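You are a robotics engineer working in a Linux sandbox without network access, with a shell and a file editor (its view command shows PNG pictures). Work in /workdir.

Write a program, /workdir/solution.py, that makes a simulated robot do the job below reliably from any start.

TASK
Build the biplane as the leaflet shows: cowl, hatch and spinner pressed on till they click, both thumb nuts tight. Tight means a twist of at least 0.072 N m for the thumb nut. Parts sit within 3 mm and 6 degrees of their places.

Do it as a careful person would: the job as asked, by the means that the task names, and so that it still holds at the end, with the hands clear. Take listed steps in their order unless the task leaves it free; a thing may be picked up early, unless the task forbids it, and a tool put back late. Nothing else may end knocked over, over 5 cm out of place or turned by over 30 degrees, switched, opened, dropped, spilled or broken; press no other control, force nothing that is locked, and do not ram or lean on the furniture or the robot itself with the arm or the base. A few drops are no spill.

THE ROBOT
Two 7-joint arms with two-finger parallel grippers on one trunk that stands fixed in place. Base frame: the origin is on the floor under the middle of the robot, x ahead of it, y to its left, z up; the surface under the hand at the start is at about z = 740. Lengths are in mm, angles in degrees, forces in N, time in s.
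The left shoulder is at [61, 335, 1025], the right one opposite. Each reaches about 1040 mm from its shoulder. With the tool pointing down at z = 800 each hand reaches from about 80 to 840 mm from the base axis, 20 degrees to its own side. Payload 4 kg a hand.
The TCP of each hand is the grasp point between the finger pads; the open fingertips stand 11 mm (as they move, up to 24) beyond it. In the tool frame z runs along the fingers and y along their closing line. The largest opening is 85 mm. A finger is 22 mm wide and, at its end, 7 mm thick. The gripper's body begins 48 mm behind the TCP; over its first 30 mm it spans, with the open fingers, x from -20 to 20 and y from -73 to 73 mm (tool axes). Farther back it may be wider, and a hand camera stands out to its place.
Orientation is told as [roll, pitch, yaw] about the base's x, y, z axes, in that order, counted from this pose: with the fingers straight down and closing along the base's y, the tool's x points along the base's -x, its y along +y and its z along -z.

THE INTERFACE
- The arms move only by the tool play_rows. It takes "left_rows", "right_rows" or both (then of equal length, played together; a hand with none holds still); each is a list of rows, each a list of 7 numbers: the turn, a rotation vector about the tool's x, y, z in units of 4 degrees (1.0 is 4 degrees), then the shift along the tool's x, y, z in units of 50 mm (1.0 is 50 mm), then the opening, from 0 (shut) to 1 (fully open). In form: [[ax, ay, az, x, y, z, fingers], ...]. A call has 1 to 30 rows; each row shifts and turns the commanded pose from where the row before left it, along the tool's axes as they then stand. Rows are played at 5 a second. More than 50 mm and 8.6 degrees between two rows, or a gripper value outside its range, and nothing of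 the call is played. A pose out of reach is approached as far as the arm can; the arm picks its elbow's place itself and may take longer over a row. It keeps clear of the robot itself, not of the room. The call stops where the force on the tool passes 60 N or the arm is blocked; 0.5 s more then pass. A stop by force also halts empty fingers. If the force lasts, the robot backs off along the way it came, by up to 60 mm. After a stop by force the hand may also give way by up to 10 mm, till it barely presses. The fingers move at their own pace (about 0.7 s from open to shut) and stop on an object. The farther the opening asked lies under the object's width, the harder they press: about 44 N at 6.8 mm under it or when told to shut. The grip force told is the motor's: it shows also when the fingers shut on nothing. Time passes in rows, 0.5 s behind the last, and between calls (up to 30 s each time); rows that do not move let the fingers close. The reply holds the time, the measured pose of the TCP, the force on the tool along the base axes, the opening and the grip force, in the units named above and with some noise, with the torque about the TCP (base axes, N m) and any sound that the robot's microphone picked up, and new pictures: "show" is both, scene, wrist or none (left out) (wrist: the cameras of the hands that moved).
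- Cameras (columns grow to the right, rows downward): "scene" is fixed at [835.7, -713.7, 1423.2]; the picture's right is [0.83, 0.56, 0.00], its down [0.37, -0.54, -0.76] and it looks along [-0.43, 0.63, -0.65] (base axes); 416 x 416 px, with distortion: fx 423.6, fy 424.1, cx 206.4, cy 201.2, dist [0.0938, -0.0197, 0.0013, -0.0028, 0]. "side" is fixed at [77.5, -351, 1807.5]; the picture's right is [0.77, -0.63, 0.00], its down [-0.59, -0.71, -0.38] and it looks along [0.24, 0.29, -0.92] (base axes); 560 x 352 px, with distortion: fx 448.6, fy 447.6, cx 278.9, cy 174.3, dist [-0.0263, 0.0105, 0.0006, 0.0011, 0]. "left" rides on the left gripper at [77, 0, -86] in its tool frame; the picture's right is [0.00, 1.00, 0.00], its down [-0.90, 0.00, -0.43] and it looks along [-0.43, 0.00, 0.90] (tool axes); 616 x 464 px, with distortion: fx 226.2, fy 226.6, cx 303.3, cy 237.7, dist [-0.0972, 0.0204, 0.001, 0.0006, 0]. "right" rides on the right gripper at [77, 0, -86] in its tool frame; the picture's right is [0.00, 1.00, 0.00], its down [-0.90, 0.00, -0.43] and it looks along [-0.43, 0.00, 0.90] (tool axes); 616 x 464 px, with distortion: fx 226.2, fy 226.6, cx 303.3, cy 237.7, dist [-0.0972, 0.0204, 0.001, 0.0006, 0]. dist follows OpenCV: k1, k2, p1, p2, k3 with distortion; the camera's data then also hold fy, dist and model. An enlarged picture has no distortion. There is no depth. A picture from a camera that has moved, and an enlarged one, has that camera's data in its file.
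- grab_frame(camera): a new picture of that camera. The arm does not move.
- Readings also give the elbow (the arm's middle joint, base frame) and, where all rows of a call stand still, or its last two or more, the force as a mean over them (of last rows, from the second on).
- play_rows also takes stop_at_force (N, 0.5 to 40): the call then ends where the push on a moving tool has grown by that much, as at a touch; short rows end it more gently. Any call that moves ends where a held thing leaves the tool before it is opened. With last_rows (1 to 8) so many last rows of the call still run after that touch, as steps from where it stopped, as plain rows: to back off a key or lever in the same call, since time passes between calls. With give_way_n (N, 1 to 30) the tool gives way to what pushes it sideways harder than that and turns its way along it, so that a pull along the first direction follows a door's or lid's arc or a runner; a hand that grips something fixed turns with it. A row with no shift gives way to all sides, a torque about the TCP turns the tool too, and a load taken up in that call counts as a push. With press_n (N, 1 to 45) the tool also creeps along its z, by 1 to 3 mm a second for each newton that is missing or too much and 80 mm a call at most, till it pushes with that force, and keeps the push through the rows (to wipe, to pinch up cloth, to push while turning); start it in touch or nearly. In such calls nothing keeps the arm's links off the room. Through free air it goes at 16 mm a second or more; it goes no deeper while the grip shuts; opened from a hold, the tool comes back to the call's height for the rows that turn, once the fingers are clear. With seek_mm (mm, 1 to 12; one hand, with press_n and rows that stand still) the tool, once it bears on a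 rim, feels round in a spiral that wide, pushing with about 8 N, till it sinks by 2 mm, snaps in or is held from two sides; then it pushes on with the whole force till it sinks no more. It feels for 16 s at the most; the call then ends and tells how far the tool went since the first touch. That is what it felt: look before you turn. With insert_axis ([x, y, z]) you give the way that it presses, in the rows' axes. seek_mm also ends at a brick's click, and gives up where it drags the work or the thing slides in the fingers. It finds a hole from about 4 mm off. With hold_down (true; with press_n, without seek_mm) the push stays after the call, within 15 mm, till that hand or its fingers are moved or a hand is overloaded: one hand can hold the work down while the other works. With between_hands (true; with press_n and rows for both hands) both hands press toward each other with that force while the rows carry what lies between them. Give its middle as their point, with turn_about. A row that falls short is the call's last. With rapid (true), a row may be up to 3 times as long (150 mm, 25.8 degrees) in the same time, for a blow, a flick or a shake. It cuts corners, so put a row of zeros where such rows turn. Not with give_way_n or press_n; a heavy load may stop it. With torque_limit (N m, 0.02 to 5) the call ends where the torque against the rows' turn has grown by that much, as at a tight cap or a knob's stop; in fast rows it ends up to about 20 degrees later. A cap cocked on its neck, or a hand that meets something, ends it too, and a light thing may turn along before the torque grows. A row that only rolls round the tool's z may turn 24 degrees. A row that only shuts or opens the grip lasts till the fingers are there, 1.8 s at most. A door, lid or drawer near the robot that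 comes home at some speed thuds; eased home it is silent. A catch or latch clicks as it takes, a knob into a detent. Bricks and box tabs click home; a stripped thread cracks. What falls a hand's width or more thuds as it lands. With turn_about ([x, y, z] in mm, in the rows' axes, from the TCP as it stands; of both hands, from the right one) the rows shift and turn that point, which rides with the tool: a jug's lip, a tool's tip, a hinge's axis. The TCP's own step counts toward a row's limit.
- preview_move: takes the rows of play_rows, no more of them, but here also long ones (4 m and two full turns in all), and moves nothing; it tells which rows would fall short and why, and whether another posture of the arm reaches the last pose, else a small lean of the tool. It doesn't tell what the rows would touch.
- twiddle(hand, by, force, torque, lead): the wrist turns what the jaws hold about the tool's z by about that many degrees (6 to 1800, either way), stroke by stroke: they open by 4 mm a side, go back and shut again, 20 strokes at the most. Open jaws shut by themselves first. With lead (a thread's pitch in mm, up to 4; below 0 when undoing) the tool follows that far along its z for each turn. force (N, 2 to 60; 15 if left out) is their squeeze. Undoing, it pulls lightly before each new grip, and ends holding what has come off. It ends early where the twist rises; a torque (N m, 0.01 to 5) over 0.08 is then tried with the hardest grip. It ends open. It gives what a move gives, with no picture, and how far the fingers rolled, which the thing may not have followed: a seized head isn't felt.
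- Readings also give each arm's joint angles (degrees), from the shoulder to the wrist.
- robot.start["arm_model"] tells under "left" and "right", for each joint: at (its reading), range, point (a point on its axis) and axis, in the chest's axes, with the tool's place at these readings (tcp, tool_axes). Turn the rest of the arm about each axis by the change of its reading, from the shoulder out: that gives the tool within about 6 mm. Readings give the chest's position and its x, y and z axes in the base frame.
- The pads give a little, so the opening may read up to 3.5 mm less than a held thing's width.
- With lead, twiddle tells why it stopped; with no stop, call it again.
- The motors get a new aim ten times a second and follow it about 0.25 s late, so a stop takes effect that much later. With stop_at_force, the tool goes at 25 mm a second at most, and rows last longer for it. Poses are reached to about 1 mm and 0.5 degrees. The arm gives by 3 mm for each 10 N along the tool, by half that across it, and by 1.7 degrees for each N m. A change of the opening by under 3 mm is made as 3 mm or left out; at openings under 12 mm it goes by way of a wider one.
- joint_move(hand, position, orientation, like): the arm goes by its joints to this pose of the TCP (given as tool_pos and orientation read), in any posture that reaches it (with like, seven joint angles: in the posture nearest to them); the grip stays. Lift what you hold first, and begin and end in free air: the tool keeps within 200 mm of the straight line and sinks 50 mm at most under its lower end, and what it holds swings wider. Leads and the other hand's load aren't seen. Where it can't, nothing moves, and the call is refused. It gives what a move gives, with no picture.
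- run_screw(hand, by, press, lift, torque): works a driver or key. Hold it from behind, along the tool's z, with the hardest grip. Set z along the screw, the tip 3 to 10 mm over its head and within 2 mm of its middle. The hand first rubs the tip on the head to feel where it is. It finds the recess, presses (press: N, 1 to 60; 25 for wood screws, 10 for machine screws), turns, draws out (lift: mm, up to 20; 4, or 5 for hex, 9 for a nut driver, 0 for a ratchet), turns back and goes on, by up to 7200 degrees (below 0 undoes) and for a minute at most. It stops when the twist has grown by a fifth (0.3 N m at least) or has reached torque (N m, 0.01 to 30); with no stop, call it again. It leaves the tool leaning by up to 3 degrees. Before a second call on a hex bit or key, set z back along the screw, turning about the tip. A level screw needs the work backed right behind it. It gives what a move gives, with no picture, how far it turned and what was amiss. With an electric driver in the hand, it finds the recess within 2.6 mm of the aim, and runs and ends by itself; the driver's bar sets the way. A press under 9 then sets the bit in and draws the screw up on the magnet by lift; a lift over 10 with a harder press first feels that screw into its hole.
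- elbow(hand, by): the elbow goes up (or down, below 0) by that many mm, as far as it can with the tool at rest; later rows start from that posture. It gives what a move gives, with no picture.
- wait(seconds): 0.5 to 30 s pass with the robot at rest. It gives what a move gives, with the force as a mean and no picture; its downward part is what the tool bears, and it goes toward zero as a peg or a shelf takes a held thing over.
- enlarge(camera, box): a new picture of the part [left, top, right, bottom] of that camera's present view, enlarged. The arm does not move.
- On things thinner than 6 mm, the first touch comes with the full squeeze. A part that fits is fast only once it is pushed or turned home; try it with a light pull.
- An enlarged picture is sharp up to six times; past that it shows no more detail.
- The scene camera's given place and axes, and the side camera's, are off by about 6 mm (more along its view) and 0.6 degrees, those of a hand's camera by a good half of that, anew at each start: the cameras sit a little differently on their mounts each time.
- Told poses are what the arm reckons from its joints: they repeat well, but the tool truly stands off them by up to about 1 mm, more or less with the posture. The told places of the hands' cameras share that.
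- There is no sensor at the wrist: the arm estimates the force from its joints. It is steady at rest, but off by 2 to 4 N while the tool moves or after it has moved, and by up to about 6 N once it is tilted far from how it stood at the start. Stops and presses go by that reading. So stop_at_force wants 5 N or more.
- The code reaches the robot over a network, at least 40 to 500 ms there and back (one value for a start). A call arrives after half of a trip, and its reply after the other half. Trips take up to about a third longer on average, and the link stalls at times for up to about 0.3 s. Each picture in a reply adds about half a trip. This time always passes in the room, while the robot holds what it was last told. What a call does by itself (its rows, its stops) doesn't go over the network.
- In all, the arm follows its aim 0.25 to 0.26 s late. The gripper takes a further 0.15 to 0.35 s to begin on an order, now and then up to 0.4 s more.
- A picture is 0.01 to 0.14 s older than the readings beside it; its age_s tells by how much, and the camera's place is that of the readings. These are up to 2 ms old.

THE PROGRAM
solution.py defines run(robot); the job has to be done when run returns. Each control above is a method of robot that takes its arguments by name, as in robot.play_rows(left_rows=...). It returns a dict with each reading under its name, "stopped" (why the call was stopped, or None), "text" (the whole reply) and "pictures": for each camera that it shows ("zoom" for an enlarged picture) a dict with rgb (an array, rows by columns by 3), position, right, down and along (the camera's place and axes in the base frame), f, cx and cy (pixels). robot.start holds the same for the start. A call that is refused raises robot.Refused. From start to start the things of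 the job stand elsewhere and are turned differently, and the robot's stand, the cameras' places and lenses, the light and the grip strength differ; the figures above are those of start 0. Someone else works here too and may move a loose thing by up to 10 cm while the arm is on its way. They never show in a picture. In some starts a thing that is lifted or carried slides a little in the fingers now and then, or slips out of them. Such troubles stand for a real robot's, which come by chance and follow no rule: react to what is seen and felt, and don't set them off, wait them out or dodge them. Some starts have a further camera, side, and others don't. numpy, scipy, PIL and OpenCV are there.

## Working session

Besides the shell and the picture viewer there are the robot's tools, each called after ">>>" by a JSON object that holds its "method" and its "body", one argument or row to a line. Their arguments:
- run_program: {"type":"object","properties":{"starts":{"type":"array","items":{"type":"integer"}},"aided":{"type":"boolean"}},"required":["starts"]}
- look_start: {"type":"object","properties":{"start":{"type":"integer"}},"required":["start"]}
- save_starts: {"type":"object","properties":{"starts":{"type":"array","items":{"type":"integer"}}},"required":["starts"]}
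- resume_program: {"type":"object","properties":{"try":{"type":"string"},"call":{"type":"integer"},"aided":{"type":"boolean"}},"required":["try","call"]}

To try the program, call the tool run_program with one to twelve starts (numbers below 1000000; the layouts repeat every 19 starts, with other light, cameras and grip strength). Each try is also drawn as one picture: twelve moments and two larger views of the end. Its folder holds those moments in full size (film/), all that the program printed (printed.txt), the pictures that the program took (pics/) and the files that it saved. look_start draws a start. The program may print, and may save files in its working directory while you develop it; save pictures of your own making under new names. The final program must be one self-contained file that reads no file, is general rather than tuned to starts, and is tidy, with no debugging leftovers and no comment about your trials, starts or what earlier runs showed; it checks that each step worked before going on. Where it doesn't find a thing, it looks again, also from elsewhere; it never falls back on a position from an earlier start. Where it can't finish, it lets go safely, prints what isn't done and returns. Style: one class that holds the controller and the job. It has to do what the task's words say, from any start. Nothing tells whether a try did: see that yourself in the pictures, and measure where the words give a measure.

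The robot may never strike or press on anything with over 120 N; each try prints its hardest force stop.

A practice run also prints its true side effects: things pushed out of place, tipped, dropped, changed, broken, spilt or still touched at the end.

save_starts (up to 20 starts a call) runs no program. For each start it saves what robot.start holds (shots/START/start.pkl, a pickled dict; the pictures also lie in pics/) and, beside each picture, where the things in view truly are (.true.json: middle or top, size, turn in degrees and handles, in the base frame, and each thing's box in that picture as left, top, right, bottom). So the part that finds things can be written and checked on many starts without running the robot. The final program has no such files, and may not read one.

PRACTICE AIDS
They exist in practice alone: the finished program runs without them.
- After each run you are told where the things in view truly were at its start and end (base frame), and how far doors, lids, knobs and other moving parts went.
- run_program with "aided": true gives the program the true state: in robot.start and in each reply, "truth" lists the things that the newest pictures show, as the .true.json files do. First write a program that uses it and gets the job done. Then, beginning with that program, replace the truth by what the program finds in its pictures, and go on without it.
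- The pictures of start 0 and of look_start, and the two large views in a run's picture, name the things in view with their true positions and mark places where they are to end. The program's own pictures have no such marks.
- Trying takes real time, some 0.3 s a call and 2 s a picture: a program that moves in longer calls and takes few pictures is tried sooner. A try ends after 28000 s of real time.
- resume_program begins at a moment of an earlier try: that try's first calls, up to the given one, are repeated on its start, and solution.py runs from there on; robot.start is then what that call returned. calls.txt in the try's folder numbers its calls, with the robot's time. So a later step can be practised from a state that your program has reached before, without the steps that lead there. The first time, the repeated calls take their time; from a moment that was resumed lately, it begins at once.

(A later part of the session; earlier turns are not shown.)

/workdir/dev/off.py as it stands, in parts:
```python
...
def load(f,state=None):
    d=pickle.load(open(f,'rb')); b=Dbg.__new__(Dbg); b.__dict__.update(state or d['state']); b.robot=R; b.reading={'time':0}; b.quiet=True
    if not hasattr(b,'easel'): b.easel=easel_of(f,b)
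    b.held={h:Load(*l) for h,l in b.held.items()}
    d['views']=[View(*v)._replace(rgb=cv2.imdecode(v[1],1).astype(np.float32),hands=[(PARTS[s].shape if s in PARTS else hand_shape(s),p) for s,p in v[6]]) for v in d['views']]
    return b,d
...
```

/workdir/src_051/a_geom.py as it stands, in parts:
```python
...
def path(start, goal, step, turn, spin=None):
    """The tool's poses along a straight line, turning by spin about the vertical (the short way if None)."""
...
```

```bash
cd /workdir && grep -n "TROUBLE\|MOUNT\|DONE\|PLAN \|carry\|SLIP\|NUDGE\|rec[0-9]* \(fin\|tailplane\)" runs/051_start211/log.txt | sed -n '/MOUNT tailplane/,$p' | cut -c1-200 | head -90
```

```text
212:[606s c408] ==== MOUNT tailplane
213:[616s c413] PLAN tailplane left grip [15.0, 0.0, 1.0, 0.0, 0.0, 90.0] gap 16 from [70.5, 305.0, 12.0, 0.0, 0.0, 0.0] lean 0 to [147.4, 2.8, 60.0, 0.0, 0.0, 0.2] 1.2s
217:[631s c421] !! TROUBLE tailplane RuntimeError('the tailplane slipped out of the fingers')
222:[674s c445] rec118 tailplane 0.99 [77.1, 306.4, 12.6, 0.3, -0.9, 0.8] awk 2 0.2s
223:[674s c447] PLAN tailplane left grip [15.0, 0.0, 1.0, 0.0, 0.0, 90.0] gap 16 from [77.1, 306.4, 12.9, 0.0, -0.0, 0.8] lean 0 to [146.8, 1.4, 60.0, 0.0, 0.0, -0.2] 0.8s
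226:[686s c455] carry tailplane [114, 114, 92] 0.1s
228:[689s c457] !! TROUBLE tailplane RuntimeError('the tailplane slipped out of the fingers')
233:[733s c481] rec122 tailplane 0.93 [154.5, 83.0, 6.6, 74.5, 163.7, 0.2] awk 180 3.5s
234:[733s c481] NO PLAN tailplane 0.0s
235:[733s c481] NO PLAN tailplane 13.0s
236:[755s c483] NO PLAN tailplane 12.2s
237:[755s c484] PLAN tailplane left grip [15.0, 5.0, 3.0, -119.0, 119.0, 16.0] gap 16 from [154.5, 83.0, 6.6, 74.5, 163.8, -0.0] lean 15 to None 0.1s
244:[815s c508] rec124 tailplane 0.87 [-89.5, 329.1, 5.6, 74.3, 163.9, 0.4] awk 180 3.4s
245:[815s c508] NO PLAN tailplane 0.0s
246:[849s c521] PLAN tailplane right grip [15.0, 15.0, 2.0, 119.0, -119.0, 16.0] gap 16 from [-89.5, 329.1, 5.6, 74.3, 164.0, -0.0] lean 15 to None 26.6s
250:[864s c529] carry tailplane [150, 150, 56] 0.3s
251:[870s c534] carry tailplane [59, 167, 167] 0.2s
254:[879s c537] !! TROUBLE tailplane RuntimeError('the hands did not meet')
270:[956s c584] rec138 tailplane 0.90 [-11.2, -111.4, 5.8, -180.0, -3.6, -0.7] awk 180 3.8s
271:[956s c584] NO PLAN tailplane 0.0s
272:[988s c592] PLAN tailplane left grip [15.0, -15.0, 2.0, -119.0, 119.0, 16.0] gap 16 from [-11.2, -111.4, 5.9, 180.0, 3.6, -0.0] lean 15 to None 22.8s
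276:[1003s c600] carry tailplane [150, 150, 56] 0.2s
277:[1007s c605] carry tailplane [169, 167, 167] 0.2s
284:[1050s c622] carry tailplane [165, 113, 92] 0.2s
298:[1072s c641] ==== DONE tailplane True rel seat [0.2, 0.6, 0.2, -0.2, 0.1, 0.2]
300:[1072s c641] ==== MOUNT fin
301:[1078s c645] PLAN fin left grip [5.0, 0.0, 18.0, 0.0, 0.0, 0.0] gap 16 from [163.2, 178.6, 11.0, 0.0, 0.0, 0.0] lean 0 to [165.3, 1.1, 66.0, 0.0, 0.0, -0.0] 0.8s
304:[1095s c654] carry fin [84, 89, 79] 0.1s
306:[1098s c656] !! TROUBLE fin RuntimeError('the fin slipped out of the fingers')
313:[1145s c681] rec155 fin 0.57 [226.8, 54.8, -3.4, -89.5, -42.5, -3.7] awk 151 8.9s
324:[1186s c702] rec166 fin 0.60 [225.5, 54.8, -1.4, -93.5, -34.2, 3.2] awk 156 9.4s
330:[1229s c726] rec172 fin 0.64 [226.1, 55.1, -2.4, -92.0, -33.5, 3.9] awk 155 9.6s
331:[1229s c726] NO PLAN fin 0.1s
332:[1229s c726] NO PLAN fin 0.8s
333:[1243s c728] NO PLAN fin 0.8s
334:[1243s c728] NO PLAN fin 0.0s
335:[1243s c728] NUDGE fin
337:[1243s c728] !! TROUBLE fin RuntimeError('no hand can get at the fin')
341:[1279s c748] rec175 fin 0.59 [225.5, 54.9, -1.3, -93.5, -33.8, 3.6] awk 156 9.7s
352:[1320s c769] rec186 fin 0.60 [225.7, 55.1, -2.1, -92.9, -33.7, 4.1] awk 155 9.7s
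358:[1361s c786] rec192 fin 0.58 [225.7, 55.0, -1.6, -87.0, -33.8, 5.4] awk 150 9.6s
364:[1388s c798] rec198 fin 0.56 [225.5, 51.6, 5.0, -88.2, -37.7, 3.0] awk 152 9.3s
370:[1431s c815] rec204 fin 0.61 [225.8, 55.1, -1.9, -93.4, -34.4, 3.0] awk 156 9.8s
376:[1453s c827] rec210 fin 0.57 [225.8, 55.2, -2.1, -86.7, -33.1, 6.1] awk 150 9.6s
387:[1490s c848] rec221 fin 0.25 [161.2, 180.2, 11.0, -0.1, 0.1, 0.1] awk 0 0.1s
388:[1509s c859] rec222 fin 0.39 [188.1, 64.2, 2.1, 90.0, 2.6, 2.7] awk 150 5.9s
399:[1545s c879] rec233 fin 0.61 [225.6, 55.0, -1.3, -93.4, -33.8, 3.7] awk 156 9.2s
405:[1583s c896] rec239 fin 0.57 [225.1, 55.3, -0.7, -85.8, -39.0, -0.4] awk 149 9.8s
411:[1609s c908] rec245 fin 0.63 [225.7, 55.1, -1.8, -93.1, -33.3, 4.5] awk 156 9.5s
417:[1653s c925] rec251 fin 0.59 [226.0, 55.5, -2.2, -87.3, -33.6, 5.6] awk 151 9.8s
433:[1694s c950] rec267 fin 0.27 [161.4, 180.3, 10.8, -0.1, 0.2, 0.2] awk 0 0.1s
434:[1713s c961] rec268 fin 0.42 [188.1, 64.4, 2.0, 90.0, 2.5, 2.4] awk 150 6.1s
```

```bash
cd /workdir && for f in runs/051_start*/log.txt runs/045_start*/log.txt runs/041_start*/log.txt runs/040_start*/log.txt runs/03[3-9]_start*/log.txt; do s=$(grep -o "the [a-z ]* slipped out" $f | sed 's/the //; s/ slipped out//' | tr '\n' ','); g=$(grep -m1 "fingers .* 0.0 ->" $f | awk '{print $NF}'); [ -n "$s" ] && echo "$(echo $f | cut -d/ -f2) grip $g: $s"; done; sed -n 212,232p runs/051_start211/log.txt | cut -c1-200; sed -n 237,256p runs/051_start211/log.txt | cut -c1-200;  sed -n 300,312p runs/051_start211/log.txt | cut -c1-200
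```

```text
051_start211 grip 36.4: tailplane,tailplane,fin,
045_start191 grip 24.6: battery,propeller,fin,fin,
045_start194 grip 31.7: hatch,
045_start196 grip 31.8: tailplane,
045_start198 grip 41.9: right nut,
045_start238 grip 22.3: motor,spinner,
041_start169 grip 35.0: cowl,
041_start172 grip 38.5: tailplane,
041_start174 grip 44.0: hatch,hatch,
041_start175 grip 21.9: fin,left nut,
040_start155 grip 40.4: right wing,
040_start158 grip 19.5: battery,right wing,
040_start160 grip 34.8: right wing,
040_start161 grip 29.0: battery,left wing,
033_start134 grip 23.7: battery,
033_start139 grip 23.8: tailplane,
033_start142 grip 25.7: right nut,
033_start144 grip 21.7: battery,fin,
033_start151 grip 41.8: tailplane,
[606s c408] ==== MOUNT tailplane
[616s c413] PLAN tailplane left grip [15.0, 0.0, 1.0, 0.0, 0.0, 90.0] gap 16 from [70.5, 305.0, 12.0, 0.0, 0.0, 0.0] lean 0 to [147.4, 2.8, 60.0, 0.0, 0.0, 0.2] 1.2s
[623s c416] fit115 tailplane 0.94 doubt 0.10 d [-2.1, 1.8, 0.8, 0.2, -0.0, -0.0]
[628s c419] fingers left 0.0 -> 41.9 37.0
   c420 play_rows {'stopped': 'stopped in row 6 (left hand): the held thing left the tool'}
[631s c421] !! TROUBLE tailplane RuntimeError('the tailplane slipped out of the fingers')
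[633s c422] fingers left 6.0 -> 5.9 0.0
[654s c434] fit116 fuselage 0.93 doubt 0.11 d [-1.1, 1.8, 0.3, 0.1, 0.1, -0.2]
[654s c434] fit117 fuselage 0.93 doubt 0.10 d [-0.0, 0.0, 0.1, 0.0, 0.0, -0.0]
[654s c434] PLANE [-1.2, 1.9, 0.0, 0.0, 0.0, -0.2] True
[674s c445] rec118 tailplane 0.99 [77.1, 306.4, 12.6, 0.3, -0.9, 0.8] awk 2 0.2s
[674s c447] PLAN tailplane left grip [15.0, 0.0, 1.0, 0.0, 0.0, 90.0] gap 16 from [77.1, 306.4, 12.9, 0.0, -0.0, 0.8] lean 0 to [146.8, 1.4, 60.0, 0.0, 0.0, -0.2] 0.8s
[678s c450] fit119 tailplane 0.96 doubt 0.09 d [-0.4, -0.2, 0.5, 0.0, 0.0, -0.2]
[684s c453] fingers left 0.0 -> 41.9 36.8
[686s c455] carry tailplane [114, 114, 92] 0.1s
   c456 play_rows {'stopped': 'stopped in row 9 (left hand): the held thing left the tool', 'heard': 'thud'}
[689s c457] !! TROUBLE tailplane RuntimeError('the tailplane slipped out of the fingers')
[691s c458] fingers left 6.0 -> 5.9 0.1
[712s c470] fit120 fuselage 0.96 doubt 0.11 d [-1.1, 1.8, -0.1, 0.1, 0.1, -0.2]
[712s c470] fit121 fuselage 0.96 doubt 0.10 d [-0.0, 0.0, -0.0, 0.0, 0.0, -0.0]
[712s c470] PLANE [-1.1, 1.8, 0.0, 0.0, 0.0, -0.2] True
[755s c484] PLAN tailplane left grip [15.0, 5.0, 3.0, -119.0, 119.0, 16.0] gap 16 from [154.5, 83.0, 6.6, 74.5, 163.8, -0.0] lean 15 to None 0.1s
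[775s c487] fit123 tailplane 0.98 doubt 0.13 d [-0.0, -0.2, 0.3, -0.0, 0.0, -0.1]
[780s c490] fingers left 0.0 -> 41.9 37.2
[782s c491] LAY DOWN tailplane
[797s c497] push stopped left [-0.4, -0.4, -4.9] dF [0.0, 0.0, 0.0] w 41.9
[797s c497] RELEASE tailplane at [-89.8, 329.0, 6.5, 74.9, 163.6, -0.2] awk 180
[800s c498] fingers left 51.9 -> 52.1 0.0
[815s c508] rec124 tailplane 0.87 [-89.5, 329.1, 5.6, 74.3, 163.9, 0.4] awk 180 3.4s
[815s c508] NO PLAN tailplane 0.0s
[849s c521] PLAN tailplane right grip [15.0, 15.0, 2.0, 119.0, -119.0, 16.0] gap 16 from [-89.5, 329.1, 5.6, 74.3, 164.0, -0.0] lean 15 to None 26.6s
[858s c524] fit125 tailplane 1.00 doubt 0.06 d [-0.2, -1.4, -0.1, 0.0, -0.0, -0.1]
[862s c527] fingers right 0.0 -> 41.9 36.8
[864s c528] HAND OVER right
[864s c529] carry tailplane [150, 150, 56] 0.3s
[870s c534] carry tailplane [59, 167, 167] 0.2s
   c536 play_rows {'stopped': 'stopped in row 1 (right hand): the held thing left the tool', 'heard': 'thud'}
[879s c537] !! NOT ARRIVED left [-42.64, 0.7, -567.25, 118.92, 0.0, -135.12] None
[879s c537] !! TROUBLE tailplane RuntimeError('the hands did not meet')
[879s c537] LAY DOWN tailplane
[885s c540] fingers right 6.0 -> 5.9 0.1
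[1072s c641] ==== MOUNT fin
[1078s c645] PLAN fin left grip [5.0, 0.0, 18.0, 0.0, 0.0, 0.0] gap 16 from [163.2, 178.6, 11.0, 0.0, 0.0, 0.0] lean 0 to [165.3, 1.1, 66.0, 0.0, 0.0, -0.0] 0.8s
[1088s c649] fit150 fin 0.90 doubt 0.24 d [0.4, 0.8, 0.1, 0.0, 0.0, 1.5]
[1093s c652] fingers left 0.0 -> 4.0 32.3
[1095s c654] carry fin [84, 89, 79] 0.1s
   c655 play_rows {'stopped': 'stopped in row 5 (left hand): the held thing left the tool'}
[1098s c656] !! TROUBLE fin RuntimeError('the fin slipped out of the fingers')
[1099s c657] fingers left 6.0 -> 5.9 0.1
[1124s c670] fit151 fuselage 0.87 doubt 0.17 d [-0.6, 1.6, -0.0, 0.0, -0.2, -0.0]
[1124s c670] fit152 fuselage 0.88 doubt 0.15 d [0.0, 0.0, 0.0, 0.0, -0.0, 0.0]
[1124s c670] fit153 fuselage 0.92 doubt 0.18 d [0.5, 0.2, -0.2, -0.1, -0.2, 0.0]
[1124s c670] fit154 fuselage 0.91 doubt 0.18 d [-0.0, 0.0, 0.0, 0.0, -0.0, -0.0]
[1124s c670] PLANE [-0.6, 1.5, 0.0, 0.0, 0.0, -0.0] True
```

```bash
cd /workdir && cat src/b_motion.py
```

```text
class BiplaneBuilder:
    """The controller and the job.  A step that goes wrong raises a RuntimeError, and is tried anew."""

    def __init__(self, robot):
        self.robot = robot
        self.reading = robot.start
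        self.aim = {hand: self.tool(hand) for hand in HANDS}
        self.opening = {hand: FULL_OPENING for hand in HANDS}
        self.wide = {hand: robot.start["pictures"][hand] for hand in HANDS}
        self.told_mount = {hand: inv(self.tool(hand)) @ self.camera_pose(self.wide[hand]) for hand in HANDS}
        self.mount_error = {hand: np.eye(4) for hand in HANDS}
        self.board = None       # the board's pose
        self.plane = None       # the same for the fuselage, which has some play on the board
        self.easel = None       # and for the leaflet's easel
        self.poses = {}         # where the parts that are not in a hand were last seen
        self.lost = {}          # where to look first for a part that has been lost sight of
        self.held = {}          # hand: Load
        self.mounted = []
        self.clicked = False    # whether a click has been heard since it was last listened for
        self.fast = False       # whether the part in work has clicked on or got tight
        self.tried = []         # the kinds of the plans and pushes that have been tried on the part in work

    @staticmethod
    def require(condition, complaint):
        if not condition:
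            raise RuntimeError(complaint)

    @staticmethod
    def other(hand):
        return "right" if hand == "left" else "left"

    # ------------------------------------------------------------------------------- moving

    def tool(self, hand):
        roll, pitch, yaw = self.reading[hand + "_orientation"]
        return frame(*self.reading[hand + "_tool_pos"], yaw, pitch, roll) @ DOWN

    def width(self, hand):
        return self.reading[hand + "_grip_width"]

    def force(self, hand):
        return np.array(self.reading[hand + "_ft_force"])

    def note(self, reply):
        self.reading = reply
        self.clicked |= "snap" in (reply.get("heard") or "")

    def wait(self):
        self.note(self.robot.wait(seconds=0.5))

    def rows(self, hand, start, goal, step=40.0, turn=8.0, spin=None):
        poses = path(start, goal, step, turn, spin)
        return [[*(change[3:] / 4).tolist(), *(change[:3] / 50).tolist(), self.opening[hand] / FULL_OPENING]
                for change in map(to_step, inv(poses[:-1]) @ poses[1:])]

    def play(self, hand, rows, goal, **options):
        """Plays rows that end at goal; False if the hand was stopped or fell short."""
        for first in range(0, len(rows), 30):
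            self.note(self.robot.play_rows(**{hand + "_rows": rows[first:first + 30]}, **options))
            if self.reading["stopped"]:
                break
        miss, stopped = to_step(inv(goal) @ self.tool(hand)), self.reading["stopped"]
        arrived = not stopped and norm(miss[:3]) < 25 and norm(miss[3:]) < 5
        if not arrived:
            self.wait()
        self.aim[hand] = goal if arrived else self.tool(hand)
        if hand in self.held and self.width(hand) < self.held[hand].width / 2:
            name, held, _ = self.held.pop(hand)
            self.lost[name] = self.landing(middle_at(name, self.tool(hand) @ held), DOWNWARD)
            raise RuntimeError(f"the {name} slipped out of the fingers")
        self.require(options or not stopped or "held thing" in stopped, f"the {hand} arm was {stopped}")
        return arrived

    def move(self, hand, goal, step=40.0, **options):
        start = self.aim[hand]
        if self.play(hand, self.rows(hand, start, goal, step), goal, **options):
            return True
        way = goal[:3, 3] - start[:3, 3]
        if "stop_at_force" in options and norm(way) > 1:
            share = (self.tool(hand)[:3, 3] - start[:3, 3]) @ way / (way @ way)
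            self.aim[hand] = shifted(start, way * share)
        return False

    def rest(self, hand):
        """Lets a hand in free air come to rest, and learns from what it misses its aim by."""
        self.wait()
        miss = to_step(inv(self.aim[hand]) @ self.tool(hand))
        near = norm(miss[:3]) < 1.3 and norm(miss[3:]) < 0.6
        self.aim[hand] = self.aim[hand] @ from_step(miss * (0.5 if near else 1))

    def set_fingers(self, hand, width):
        self.opening[hand] = float(np.clip(width, 0, FULL_OPENING))
        self.play(hand, self.rows(hand, self.aim[hand], self.aim[hand]) * 3, self.aim[hand])

    def reaches(self, hand, legs):
        """Whether the arm can follow these (pose, spin) legs from where it is."""
        starts = [self.aim[hand]] + [goal for goal, _ in legs]
        for turn in (15, 25, 45):
            rows = [row for start, (goal, spin) in zip(starts, legs)
                    for row in self.rows(hand, start, goal, 8 * turn, turn, spin)]
            if len(rows) <= 30:
                break
        try:
            return "fall short" not in self.robot.preview_move(**{hand + "_rows": rows})["text"]
        except self.robot.Refused:
            return False

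    def bearing(self, hand, pose):
        """The direction of a pose from the foot of this hand's arm."""
        foot = self.robot.start["arm_model"][hand]["point"][0]
        return np.degrees(np.arctan2(pose[1, 3] - foot[1], pose[0, 3] - foot[0]))

    def roll(self, hand):
        """The last joint's angle as it would be if the arm did not swing its elbow to spare that joint."""
        told, tool = self.reading[hand + "_joint angles"][6], self.aim[hand]
        return told + wrap(180 + HANDS[hand] * (self.bearing(hand, tool) - heading(tool @ DOWN)) - told)

    def spins(self, hand, start, goal, roll):
        """The turns about the vertical that lead to goal, each with the last joint's expected angle."""
        short = wrap(heading(goal @ DOWN) - heading(start @ DOWN))
        swing = wrap(self.bearing(hand, goal) - self.bearing(hand, start))
        options = [(spin, roll + HANDS[hand] * (swing - spin)) for spin in (short, short - 360, short + 360)]
        options.sort(key=lambda option: max(abs(option[1]), 150) + abs(option[0]) / 12)
        return [option for option in options if abs(option[1]) < 205]

    def passing_height(self, hand, tool, least=HIGH):
        """The TCP's height at which the hand and its load pass over what lies under this pose, and by the
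        least height over the board."""
        clouds = [hand_points(width)[::7] for width in (0, 45, 85)]
        if hand in self.held:
            name, pose, width = self.held[hand]
            clouds = hand_points(round(width))[::3], apply(pose, PARTS[name].shape.points)
        points, height = apply(tool, np.concatenate(clouds)), HIGH
        lift = self.board[2, 3] - points[:, 2].min()
        while height > least and (free := clearance(points + (0, 0, lift + height), self.scene(), 70) - 20) > 3:
            height = max(height - free, least)
        return tool[2, 3] + lift + height

    def routes(self, hand, start, goal, roll):
        """The ways up, across and down to goal: their legs, and the last joint's expected angle.  A load is
        carried low, so that it does not fall far if it slips; an empty hand goes low only for more reach."""
        for least, (spin, end) in product((LOW,) if hand in self.held else (HIGH, LOW),
                                          self.spins(hand, start, goal, roll)):
            heights = np.array([self.passing_height(hand, tool, least) for tool in path(start, goal, 25, 8, spin)])
            heights[[0, -1]] = np.maximum(heights[[0, -1]], (start[2, 3], goal[2, 3]))
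            slopes = np.outer(np.arange(-300, 301, 5), np.linspace(-0.5, 0.5, len(heights)))
            ramps = slopes + (heights - slopes).max(axis=1, keepdims=True)
            first, last = min(ramps[:, [0, -1]], key=lambda ends: ends.sum() + 2 * ends.max())
            yield [(raised(start, first - start[2, 3]), None), (raised(goal, last - goal[2, 3]), spin),
                   (goal, None)], end

    def route(self, hand, goal, then=(), later=None):
        """Legs to goal, from where the poses in then and, by another route, later can be reached too."""
        for legs, roll in self.routes(hand, self.aim[hand], goal, self.roll(hand)):
            near = legs + [(pose, None) for pose in then]
            if self.reaches(hand, near) and (later is None or any(
                    self.reaches(hand, near + more) for more, _ in self.routes(hand, near[-1][0], later, roll))):
                return legs
        return None

    def follow(self, hand, legs):
        rows, start = [], self.aim[hand]
        for goal, spin in legs:
            if spin or not np.allclose(start, goal):
                rows += self.rows(hand, start, goal, spin=spin)
            start = goal
        return self.play(hand, rows, start) if rows else True

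    def travel(self, hand, goal, then=()):
        legs = self.route(hand, goal, then)
        return legs is not None and self.follow(hand, legs)

    def wound_up(self, hand):
        """Whether an arm has got into a posture in which its joints are soon at their ends."""
        first, second, third, _, fifth = self.reading[hand + "_joint angles"][:5]
        return abs(first) > 85 or second < 0 or max(abs(third), abs(fifth)) > 125

    def park(self, hand, unwind=False):
        """Takes a hand out of the other's way, with its camera facing the board's middle, and its arm back to
        the usual posture if need be."""
        side, height = HANDS[hand], self.board[2, 3] + 280
        place = frame(440, self.board[1, 3] / 2 + side * 440, height)
        there = norm((self.aim[hand] - place)[:3, 3]) < 20 or any(
            self.travel(hand, place @ frame(yaw=yaw) @ DOWN) for yaw in (-side * 90, heading(self.aim[hand] @ DOWN)))
        if unwind or not there or self.wound_up(hand):
            self.move(hand, raised(self.aim[hand], max(0, height - self.aim[hand][2, 3])))
            for shift, yaw in product(((0, 0, 0), (90, 0, 90)), (-side * 90, 0, 180)):
                with suppress(self.robot.Refused):
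                    self.note(self.robot.joint_move(hand=hand, position=(place[:3, 3] + shift).tolist(),
                                                    orientation=[0, 0, yaw], like=USUAL_POSTURE))
                    self.aim[hand] = self.tool(hand)
                    return
            self.require(there, f"the {hand} arm finds no way aside")
```

```bash
cd /workdir && ls runs/051_start211 | grep -E "^f(155|166|172)"; python dev/mont.py tmp/m.png 2 1 runs/051_start211/f172_Rfin_*.jpg runs/051_start211/f155_Rfin_*.jpg; cat src/d_search.py
```

```text
f155_Rfin.pkl
f155_Rfin_0.jpg
f155_Rfin_1.jpg
f166_Rfin.pkl
f166_Rfin_0.jpg
f166_Rfin_1.jpg
f172_Rfin.pkl
f172_Rfin_0.jpg
f172_Rfin_1.jpg

    # ------------------------------------------------------------------- finding parts that lie loose

    def ground(self, points):
        """The height of the mat or the table under points."""
        return self.board[2, 3] + TABLE_Z * (beyond_mat(apply(inv(self.board), points)) > 0)

    def landing(self, start, way):
        """The point on a falling line that is just over the first thing it meets."""
        for height in range(136, 0, -8):
            point = start + np.multiply(way, min(0, self.board[2, 3] + height - start[2]) / way[2])
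            if clearance([point - (0, 0, 8)], self.scene(), 1) < 0:
                break
        return point

    def nearer_hands(self, point, name=None):
        """The hands, the one on a point's side first; for a part that goes far to one side, the one on that."""
        seat = middle_at(name, PARTS[name].seat)[1] if name else 0
        side = seat if abs(seat) > 50 else point[1] - self.board[1, 3] / 2
        return sorted(HANDS, key=lambda hand: -HANDS[hand] * side)

    def rays(self, view, pixels):
        """The directions of pixels in their camera's frame, one unit deep."""
        fx, fy, cx, cy, distortion = view.lens
        matrix = np.array([[fx, 0, cx], [0, fy, cy], [0, 0, 1]])
        flat = cv2.undistortPoints(np.array(pixels, float).reshape(-1, 1, 2), matrix, distortion)[:, 0]
        return np.c_[flat, np.ones(len(flat))]

    def tints(self, view):
        """For each pixel the nearest of the TINTS, or "bare" for the table and the board with its lettering
        and its wooden rim.  The mat and the table are the measure of the light."""
        logs = np.log(cv2.GaussianBlur(view.rgb, (0, 0), 0.6) + 4)
        colours, size = logs[..., ::2] - logs[..., 1:2], logs.shape[1::-1]
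        rows, columns = np.mgrid[2:size[1]:4, 2:size[0]:4]
        eye = inv(self.board) @ self.eye(view)
        rays = self.rays(view, np.dstack([columns, rows])).reshape(*rows.shape, 3) @ eye[:3, :3].T
        on_mat, on_table = (cv2.resize(eye[:3, 3] + rays * (z - eye[2, 3]) / np.minimum(rays[..., 2:], -0.1), size)
                            for z in (0, TABLE_Z))
        outside = beyond_mat(on_mat)
        free = (outside < 25) & (self.silhouettes(view, self.scene() + view.hands, 2) == 0)
        free |= not free.any()
        cast = np.median((colours - np.where(outside[..., None] < 0, TINTS["mat"], TINTS["table"]))[free], axis=0)
        tints = np.array(list(TINTS))[norm(colours[:, :, None] - cast - list(TINTS.values()), axis=3).argmin(axis=2)]
        pale = logs[..., 1] > np.median(logs[free, 1]) - 0.15
        lettering = (np.abs(on_mat[..., :2] - (-134, 318)) < (12, 84)).all(axis=2) & pale
        rim = (outside > -3) & (beyond_mat(on_table) < 3)
        return np.where((tints == "mat") & (outside < 14) | (tints == "table") & (outside > -8)
                        | (tints == "wood") & (rim | lettering) | (tints == "grey") & lettering, "bare", tints)

    def evidence(self, view, name):
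        """For each pixel how much it speaks for a part or, below 0, against it."""
        tints, (sought, _, further) = self.tints(view), PARTS[name].shape.tints.partition("|")
        free = self.silhouettes(view, view.hands, 2) == 0
        top = cv2.morphologyEx(((tints == "bare") & free).astype(np.uint8), cv2.MORPH_OPEN, np.ones((9, 9), np.uint8))
        if top.any():
            cv2.fillConvexPoly(top, cv2.convexHull(cv2.findNonZero(top)), 1)
        weights = np.where((tints == "bare") & ("mat" not in sought), -1, -0.4)
        for tint in (sought + further).split():
            known = self.silhouettes(view, [thing for thing in self.scene() if tint in thing[0].tints.split()], 1.5)
            weights = np.where(tints == tint, (1 - known) * top * (1 if tint in sought else 0.4), weights)
        return (weights * free).astype(np.float32)

    def candidates(self, view, name):
        """The places that a picture from high above suggests for a part, the likeliest first."""
        eye, found, mask = self.eye(view), [], (self.evidence(view, name) == 1).astype(np.uint8)
        for operation in (cv2.MORPH_OPEN, cv2.MORPH_CLOSE):
            mask = cv2.morphologyEx(mask, operation, cv2.getStructuringElement(cv2.MORPH_ELLIPSE, (3, 3)))
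        for outline in cv2.findContours(mask, cv2.RETR_EXTERNAL, cv2.CHAIN_APPROX_NONE)[0]:
            centre, radius = cv2.minEnclosingCircle(outline)
            rays = self.rays(view, [centre, np.add(centre, (radius, 0)), np.add(centre, (0, radius))]) @ eye[:3, :3].T
            if radius < 2 or rays[:, 2].max() > -0.2:
                continue
            spot = self.landing(eye[:3, 3], rays[0])
            points = rays * (spot - eye[:3, 3])[2] / rays[:, 2:]
            size = 2 * norm(points[1:] - points[0], axis=1).min() / size_of(name)
            outside = max(beyond_mat(apply(inv(self.board), spot)), 0)
            if 0.35 < size < 1.6 and outside < 160:
                found.append((abs(np.log(size)) + outside / 100, spot))
        return [spot for _, spot in sorted(found, key=lambda entry: entry[0])]

    def matches(self, sights, name, turns, spot, reach):
        """For each of these turns the pose within reach of a spot in which a part's silhouettes cover most of
        the evidence in the (view, evidence) sights.  Gives the merits and the poses, best first."""
        size, half = size_of(name), 32
        bodies = [body - middle_of(name) for body in PARTS[name].shape.bodies]
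        corners, breaks = np.concatenate(bodies), np.cumsum([len(body) for body in bodies])[:-1]
        steps, height = np.linspace(-reach, reach, 29), spot[2] - self.ground(spot)
        heights = np.linspace(max(0, height - 45), height + 25 + size / 3, 28)
        places = np.stack(np.meshgrid(spot[0] + steps, spot[1] + steps, heights), axis=-1).reshape(-1, 3)
        slack, heights = heights[1] - heights[0], places[:, 2].copy()
        places[:, 2] += self.ground(places)
        windows, found, astray = [], [], 150 * (norm(places - spot, axis=1) / size) ** 2
        for view, evidence in sights:
            centre, scale = self.project(view, spot), 48 * norm(spot - view.camera[:3, 3]) / size / view.lens[0]
            cells = np.rint((self.project(view, places) - centre) * scale).astype(int)
            margin = min(np.abs(cells).max(), 70)
            warp = np.c_[np.eye(2) * scale, half + margin - centre * scale]
            smooth = cv2.GaussianBlur(evidence, (0, 0), 0.5 / scale)
            window = cv2.warpAffine(smooth, warp, (2 * (half + margin) + 1,) * 2)
            windows.append((view, centre, scale, window, np.clip(cells + margin, 0, 2 * margin) @ (1, 2 * margin + 1)))
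        for turn in turns:
            points = corners @ turn.T
            afloat = heights + points[:, 2].min()
            merit = -np.maximum(afloat, -30 * (afloat + slack)) - astray
            for view, centre, scale, window, cells in windows:
                outline = np.zeros((4 * half + 2,) * 2, np.float32)
                pixels = (self.project(view, spot + points) - centre) * scale + half + 0.25
                for body in np.split(np.rint(pixels * 32).astype(np.int32), breaks):
                    cv2.fillConvexPoly(outline, cv2.convexHull(body), 1, shift=4)
                outline = cv2.resize(outline, None, fx=0.5, fy=0.5, interpolation=cv2.INTER_AREA)
                merit += cv2.matchTemplate(window, outline, cv2.TM_CCORR).ravel()[cells]
            pose = frame(*places[merit.argmax()])
            pose[:3, :3] = turn
            found.append((merit.max(), pose @ frame(*-middle_of(name))))
        return [pose for _, pose in sorted(found, key=lambda entry: -entry[0])]

    @staticmethod
    def distinct(name, poses, count):
        """The first few poses that are turned differently."""
        chosen = []
        for pose in poses[:400]:
            if len(chosen) < count and all(turn_between(name, pose, known) > 20 for known in chosen):
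                chosen.append(pose)
        return chosen

    def homes(self, name):
        """The poses of a part on its stand, where the propeller can turn, and on the plane."""
        part = PARTS[name]
        rolls = () if part.stand is None else range(-45, 46, 9) if name == "propeller" else (0,)
        return [self.board @ part.stand @ frame(roll=roll) for roll in rolls] + [self.plane @ part.seat]

    def homes_at(self, name, spot):
        return [pose for pose in self.homes(name) if norm(spot - middle_at(name, pose)) < 25]

    def recognise(self, sights, name, spot):
        """The best fit of a part near a spot: in one of its homes, at rest on the mat or the table, or leaning."""
        views, size = [view for view, _ in sights], size_of(name)
        play = np.clip(size / 25, 1.2, 3)

        def judge(pose, *spreads):
            """The fit to all pictures, scored in each by itself: they may disagree by a millimetre."""
            middle = frame(*middle_at(name, pose))
            for spread in spreads:
                pose = self.fit(views, name, pose, spread, middle).pose
            apart = [self.fit([view], name, pose, (0.6, 0.6, 0.3, 0.3, 0.3, 0.6), middle) for view in views]
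            return Fit(pose, np.mean([fit.score for fit in apart]), np.mean([fit.support for fit in apart]))

        def best():
            return max(fits, key=lambda fit: fit.support, default=Fit(None))

        def possible(fit):
            points = apply(fit.pose, PARTS[name].shape.points)
            in_seat = norm(middle_at(name, fit.pose) - middle_at(name, self.homes(name)[-1])) < 15
            return in_seat or clearance(points, self.scene() + [(GROUND, raised(self.board, 1.5))], 0) > -4

        def leaning(guesses):
            judged = (judge(guess, (play, play, play, 6, 6, 6), (1, 1, 1, 3, 3, 3)) for guess in guesses)
            return [Fit(fit.pose, fit.score - 0.04, fit.support * 0.92) for fit in filter(possible, judged)]

        fits = [judge(pose, (6, 6, 1, 2, 1, 4), (2, 2, 1, 2, 1, 2)) for pose in self.homes_at(name, spot)]
        sights = [sight for sight in sights if self.shows(*sight, spot, size)]
        if best().score > 0.9 or not sights:
            return best()
        yaws = np.array([frame(yaw=yaw)[:3, :3] for yaw in range(0, 360, 6)])
        resting = [yaws @ posture[:3, :3] for posture in postures(name)]
        for reach in (size / 2 + 15, size / 2):
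            spot = middle_at(name, self.matches(sights, name, np.concatenate(resting)[::2], spot, reach)[0])
        for turns in resting:
            for guess in self.distinct(name, self.matches(sights, name, turns, spot, size / 4), 4):
                afloat = self.corners(name, guess)[:, 2].min() - self.ground(middle_at(name, guess))
                fits += filter(possible, [judge(raised(guess, -afloat), (play, play, 0.5, 0.6, 0.6, 5))])
        for turns in resting + [Rotation.random(120, 0).as_matrix()] if best().score < 0.8 else ():
            for count, spread in ((14, 22), (30, 7), (30, 3)):
                jolts = np.random.default_rng(0).normal(0, spread, (count, len(turns), 3))
                turns = Rotation.from_rotvec(jolts.reshape(-1, 3), True).as_matrix() @ np.tile(turns, (count, 1, 1))
                guesses = self.distinct(name, self.matches(sights, name, turns, spot, size / 3), 5)
                turns = np.array(guesses)[:, :3, :3]
            fits += leaning(guesses)
        if is_flat(name) and best().score > 0.5:
            middle = frame(*middle_of(name))
            flips = (np.diag(signs) for signs in ((1, 1, 1, 1), (1, -1, -1, 1), (-1, 1, -1, 1), (-1, -1, 1, 1)))
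            fits += leaning([best().pose @ middle @ flip @ inv(middle) for flip in flips])
        if name == "upper wing":
            fits = [fit for fit in fits if self.lettered(views, fit.pose) == (fit.pose[2, 2] > 0)]
        return best()

    def lettered(self, views, pose):
        """Whether the upper wing shows its lettering, by which alone its top differs from its underside."""
        shares = [0.0]
        for view in views:
            rgb, seen = self.plan_view(view, pose @ frame(z=4), np.arange(-6, 17), np.r_[-90:-35, 35:90])
            redness = np.log((rgb[seen, 0] + 4) / (rgb[seen, 1] + 4))
            shares += [np.ptp(np.percentile(redness, (30, 90)))] if seen.any() else []
        return max(shares) > 0.06

    def shows(self, view, evidence, spot, size):
        """Whether there is evidence enough near a spot for a part of this size."""
        per_mm = view.lens[0] / norm(spot - view.camera[:3, 3])
        rows, columns = np.nonzero(cv2.blur(evidence, (3, 3)) > 0.5)
        near = norm(np.c_[columns, rows] - self.project(view, spot), axis=1) < (size / 2 + 15) * per_mm
        return near.sum() > (0.12 * size * per_mm) ** 2

    def look_round(self, spot, size):
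        """Pictures of a spot from one side after another."""
        used = []
        for hand, turn in product(self.nearer_hands(spot), (0, 90, 180, 45, 135, -45, 225, -90)):
            yaw = self.bearing(hand, frame(*spot)) + HANDS[hand] * (turn + 20)
            tool = self.viewpoint(hand, spot, max(305, 1.2 * size), yaw, 0, 26)
            blind = hidden(spot[None] + (0, 0, 4), self.planned_view(hand, tool).camera[:3, 3], self.scene()[:2])
            if (all(abs(wrap(yaw - each)) > 60 for each in used) and not blind[0]
                    and clearance(apply(tool, hand_points(FULL_OPENING)), self.scene()) >= 20):
                self.park(self.other(hand))
                self.opening[hand] = FULL_OPENING
                if self.travel(hand, tool):
                    self.wait()
                    used.append(yaw)
                    yield self.look(hand, [spot], 0.4 * size + 16)

    def examine(self, name, spot):
        """Looks at a spot till two sides show something like a part there, and takes note of it if it is one."""
        sights, size = [], size_of(name)
        for count, view in enumerate(self.look_round(spot, size), 1):
            sight = view, self.evidence(view, name)
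            if self.homes_at(name, spot) or self.shows(*sight, spot, size):
                sights.append(sight)
            if len(sights) == 2 or count == 2 + 2 * len(sights):
                break
        fit = self.recognise(sights, name, spot) if sights else Fit(None)
        if fit.score >= GOOD_FIT + 0.05:
            self.poses[name] = settled(name, fit.pose)
        return name in self.poses

    def lose(self, name):
        self.lost[name] = middle_at(name, self.poses.pop(name))

    def missing(self):
        return [name for name in PARTS if name not in self.poses]

    def search(self, wanted):
        """Unless a part's place is known: looks where it was, and over the board, till those of all parts are."""
        for name in self.missing():
            if name in self.lost:
                self.examine(name, self.lost.pop(name))
        if wanted in self.poses:
            return True
        tried = []
        lookouts = (30, 210, 0), (20, 230, 180), (30, 60, 60), (30, 330, 270)
        for (x, y, yaw), hand in product(lookouts, ("right", "left")):
            if not self.missing():
                break
            side = HANDS[hand]
            self.park(self.other(hand))
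            self.opening[hand] = FULL_OPENING
            if not self.travel(hand, self.viewpoint(hand, apply(self.board, (x, side * y, 0)), 400, side * yaw)):
                continue
            self.wait()
            view = self.look(hand)
            self.find_easel(view)
            for name in self.missing():
                for spot in self.candidates(view, name)[:3]:
                    if sum(name == each and norm(spot - place) < 15 for each, place in tried) < 2:
                        if self.examine(name, spot):
                            break
                        tried.append((name, spot))
        spots = {tuple(middle_at(wanted, pose).round()) for pose in self.homes(wanted)}
        return wanted in self.poses or any(self.examine(wanted, np.array(spot)) for spot in spots)
```

View /workdir/tmp/m.png

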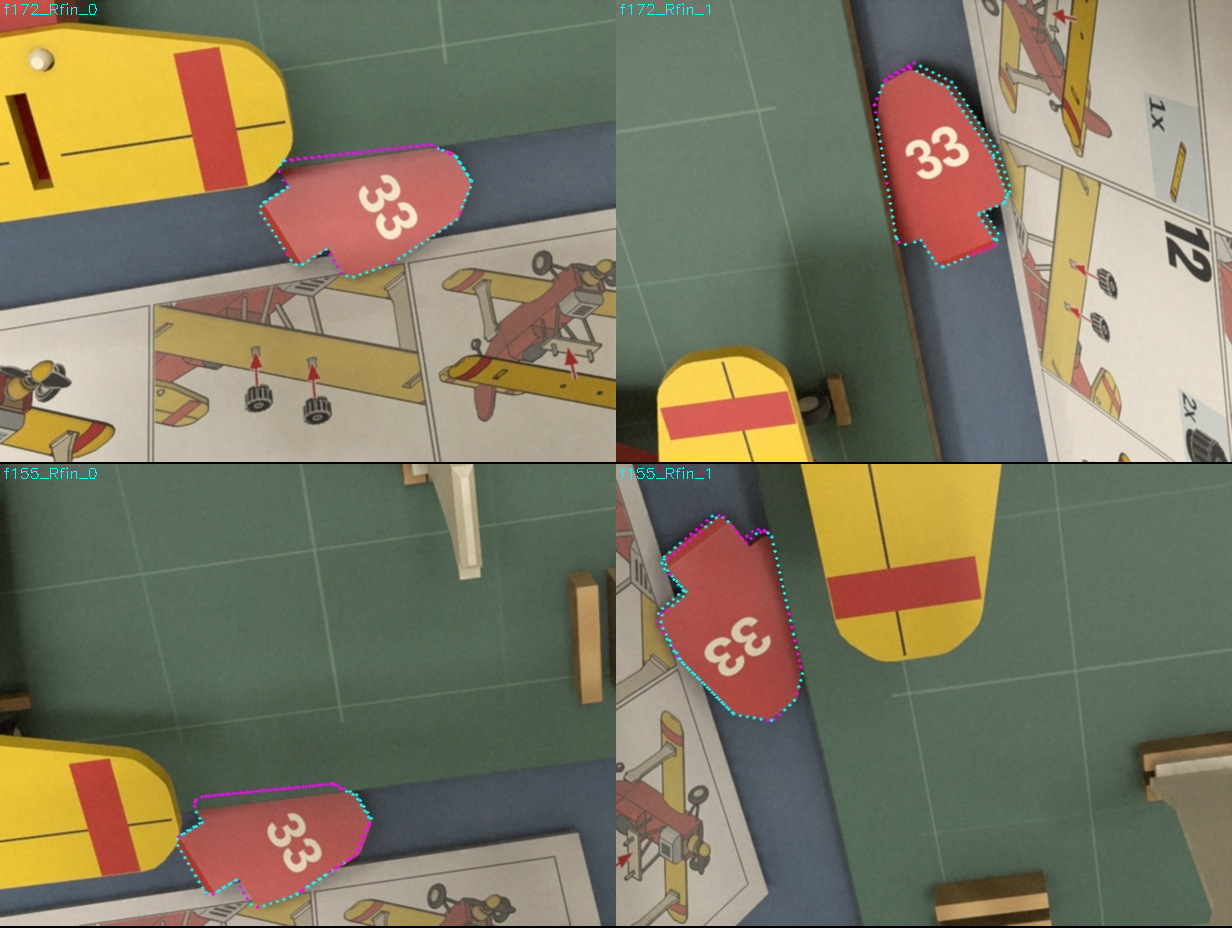

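```bash
cd /workdir && sed -n 141,170p dev/debug.py | cut -c1-220; cat dev/off.py; python - <<'E'
import pickle
d=pickle.load(open('/workdir/runs/051_start206/f207_rightnut.pkl','rb')) if __import__('os').path.exists('/workdir/runs/051_start206/f207_rightnut.pkl') else None
print(d.keys(), d['state'].keys())
E
```

```text
            return r
        return g
def make(robot,state=None):
    if not state:
        pickle.dump(robot.start['pictures'],open('wide.pkl','wb')); return Dbg(Counter(robot))
    st=pickle.load(open(state,'rb')); c=Counter(robot,int(state.split('_')[-1][:-4])); c.start['arm_model']=st.pop('arm_model')
    c.start['pictures']=pickle.load(open(os.path.dirname(state)+'/wide.pkl','rb')); pickle.dump(c.start['pictures'],open('wide.pkl','wb'))
    b=Dbg(c); st['held']={h:Load(*l) for h,l in st['held'].items()}; b.__dict__.update(st); return b
"""offline helpers: load a saved fit"""
import os; os.environ["OMP_NUM_THREADS"]=os.environ["OPENBLAS_NUM_THREADS"]="1"
import sys,pickle,glob,os
sys.path.insert(0,'/workdir')
src=''.join(open(f).read() for f in sorted(glob.glob('/workdir/src/*.py')))+open('/workdir/dev/debug.py').read()
exec(compile(src,'sol','exec'))
class R: n=0
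def load(f,state=None):
    d=pickle.load(open(f,'rb')); b=Dbg.__new__(Dbg); b.__dict__.update(state or d['state']); b.robot=R; b.reading={'time':0}; b.quiet=True
    if not hasattr(b,'easel'): b.easel=easel_of(f,b)
    b.held={h:Load(*l) for h,l in b.held.items()}
    d['views']=[View(*v)._replace(rgb=cv2.imdecode(v[1],1).astype(np.float32),hands=[(PARTS[s].shape if s in PARTS else hand_shape(s),p) for s,p in v[6]]) for v in d['views']]
    return b,d
def ortho(b,v,pose,x0,x1,y0,y1,res=0.1,grid=5):
    xs,ys=np.arange(x0,x1,res),np.arange(y0,y1,res)
    g=np.stack([*np.meshgrid(xs,ys),np.zeros((len(ys),len(xs)))],-1)
    px=b.project(v,apply(pose,g)).astype(np.float32)
    im=cv2.remap(v.rgb,px,None,cv2.INTER_CUBIC); im=np.ascontiguousarray((255*(np.clip(im,0,255)/255)**.75).astype(np.uint8)[:,:,::-1])
    if grid:
      for x in np.arange(np.ceil(x0/grid)*grid,x1,grid):
        cv2.putText(im,f'{x:g}',(int((x-x0)/res)-8,10),0,.35,(255,255,0),1)
        for y in np.arange(np.ceil(y0/grid)*grid,y1,grid): cv2.circle(im,(int(round((x-x0)/res)),int(round((y-y0)/res))),1,(255,255,0),-1)
      for y in np.arange(np.ceil(y0/grid)*grid,y1,grid): cv2.putText(im,f'{y:g}',(0,int((y-y0)/res)+4),0,.35,(255,255,0),1)
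    return im

_easels={}
def easel_of(f,b):
    d=os.path.dirname(f)
    if d not in _easels:
        _easels[d]=b.board@frame(230,15,-12)
        for g in sorted(glob.glob(d+'/f*_search.pkl'))[:2]:
            c,e=load(g); c.find_easel(e['views'][0]); _easels[d]=c.easel
    return _easels[d]
dict_keys(['views', 'what', 'pose', 'state', 'guess', 'spread', 'pivot']) dict_keys(['easel', 'aim', 'opening', 'told_mount', 'mount_error', 'board', 'plane', 'poses', 'held', 'mounted', 'clicked', 'lost', 'fast'])
```

```bash
cd /workdir && grep -n "def in_the_way" -B22 -A14 src/c_vision.py; grep -n "def edge_points" -A28 src/c_vision.py; grep -n "def beyond_mat" -A5 src/a_geom.py; grep -n "^LOW\|^HIGH\|^TOUCH\|LOW *[,=]" src/a_geom.py; grep -n "EASEL *=" -A6 src/a_geom.py
```

```text
41-            pixels = np.clip(self.project(planned, around.reshape(-1, 3)), 0, size)
42-            per_mm = planned.lens[0] / norm(points - planned.camera[:3, 3], axis=1).min()
43-            share = max((np.ptp(pixels, axis=0) / size).max(), 1 / 6, per_mm / 3.5)     # the models are no finer
44-            if share < 0.8:
45-                corner = (pixels.min(axis=0) + pixels.max(axis=0) - size * share) / 2
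46-                corner = np.clip(corner, 0, size * (1 - share))
47-                limits = [int(v) for v in np.r_[corner, corner + size * share]]
48-                return self.view(hand, self.robot.enlarge(camera=hand, box=limits)["pictures"]["zoom"])
49-        return self.view(hand, self.robot.grab_frame(camera=hand)["pictures"][hand])
50-
51-    def viewpoint(self, hand, target, distance, yaw, tilt=0.0, inward=8.0):
52-        """The tool's pose from which its camera sees target, inward degrees off the fingers' direction."""
53-        pose = frame(yaw=yaw, pitch=-tilt) @ DOWN
54-        sight = apply(frame(pitch=-inward), (0, 0, distance))
55-        pose[:3, 3] = target - apply(pose, self.told_mount[hand][:3, 3] + sight)
56-        return pose
57-
58-    def scene(self, without=None):
59-        """The (shape, pose) of everything that is known to stand on the table, but for one part."""
60-        things = [(FUSELAGE, self.plane), (STANDS, self.board), (EASEL, self.easel)]
61-        return things + [(PARTS[name].shape, pose) for name, pose in self.poses.items() if name != without]
62-
63:    def in_the_way(self, view, what):
64-        """What may hide a part or the fuselage in a picture."""
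65-        return [thing for thing in self.scene() + view.hands if thing[0] is not shape_of(what)]
66-
67-    def edge_points(self, view, body, pose, others, spacing):
68-        """Points on the edges of a shape that the picture should show, and the edges' directions."""
69-        edges = [body.edges]
70-        for cloud in body.rounds:
71-            pixels = self.project(view, apply(pose, cloud)).astype(np.float32)
72-            edges.append(line(cloud[cv2.convexHull(pixels, returnPoints=False)[:, 0]], True))
73-        edges = np.concatenate(edges)
74-        ends = self.project(view, apply(pose, edges))
75-        lengths = np.minimum(norm(ends[:, 1] - ends[:, 0], axis=1), 900)
76-        reach = np.cumsum(lengths)
77-        along = np.arange(spacing / 2, reach[-1], spacing)
67:    def edge_points(self, view, body, pose, others, spacing):
68-        """Points on the edges of a shape that the picture should show, and the edges' directions."""
69-        edges = [body.edges]
70-        for cloud in body.rounds:
71-            pixels = self.project(view, apply(pose, cloud)).astype(np.float32)
72-            edges.append(line(cloud[cv2.convexHull(pixels, returnPoints=False)[:, 0]], True))
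73-        edges = np.concatenate(edges)
74-        ends = self.project(view, apply(pose, edges))
75-        lengths = np.minimum(norm(ends[:, 1] - ends[:, 0], axis=1), 900)
76-        reach = np.cumsum(lengths)
77-        along = np.arange(spacing / 2, reach[-1], spacing)
78-        which = np.searchsorted(reach, along)
79-        directions = edges[which, 1] - edges[which, 0]
80-        points = edges[which, 1] - directions * ((reach[which] - along) / lengths[which])[:, None]
81-        world, eye = apply(pose, points), self.eye(view)
82-        pixels = self.project(view, world)
83-        keep = ((pixels > 4) & (pixels < np.array(view.rgb.shape[1::-1]) - 5)).all(axis=1)
84-        keep &= (world - eye[:3, 3]) @ eye[:3, 2] > 20
85-        keep[keep] = ~hidden(world[keep], eye[:3, 3], [(body, pose)] + others)
86-        return points[keep], (directions / norm(directions, axis=1)[:, None])[keep]
87-
88-    def edge_profiles(self, view, points, directions, pose, pivot, reach):
89-        """Across each edge point: the picture's contrast at every half pixel up to reach, and how many
90-        pixels the point moves that way for each of the six steps of the pose about the pivot."""
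91-        world = apply(pose, points)
92-        pixels = self.project(view, world)
93-        slopes = np.stack([self.project(view, world + 0.01 * axis) - pixels for axis in np.eye(3)], axis=2) / 0.01
94-        along = np.einsum("nij,nj->ni", slopes, directions @ pose[:3, :3].T)
95-        along /= norm(along, axis=1)[:, None] + 1e-9
403:def beyond_mat(points):
404-    """How far points in the board's frame lie outside the mat; below 0 on it."""
405-    return np.maximum(np.abs(points[..., 0] - 27) - 178, np.abs(points[..., 1]) - 410)
406-
407-
408-# A pair of opposite faces for the pads.  pose: their middle, with y along the closing line; width: how
645:HIGH, LOW = 150, 40     # over the board: above everything, and above what lies loose
647:TOUCH = 6           # N
399:EASEL = shape([line([(0, -210, 5), (0, 210, 5), (148.5, 210, 262), (148.5, -210, 262)], True)],
400-              bodies=[prism([(0, 0), (0, 5), (148.5, 262), (300, 0)], 1, -210, 210)])
401-
402-
403-def beyond_mat(points):
404-    """How far points in the board's frame lie outside the mat; below 0 on it."""
405-    return np.maximum(np.abs(points[..., 0] - 27) - 178, np.abs(points[..., 1]) - 410)
```

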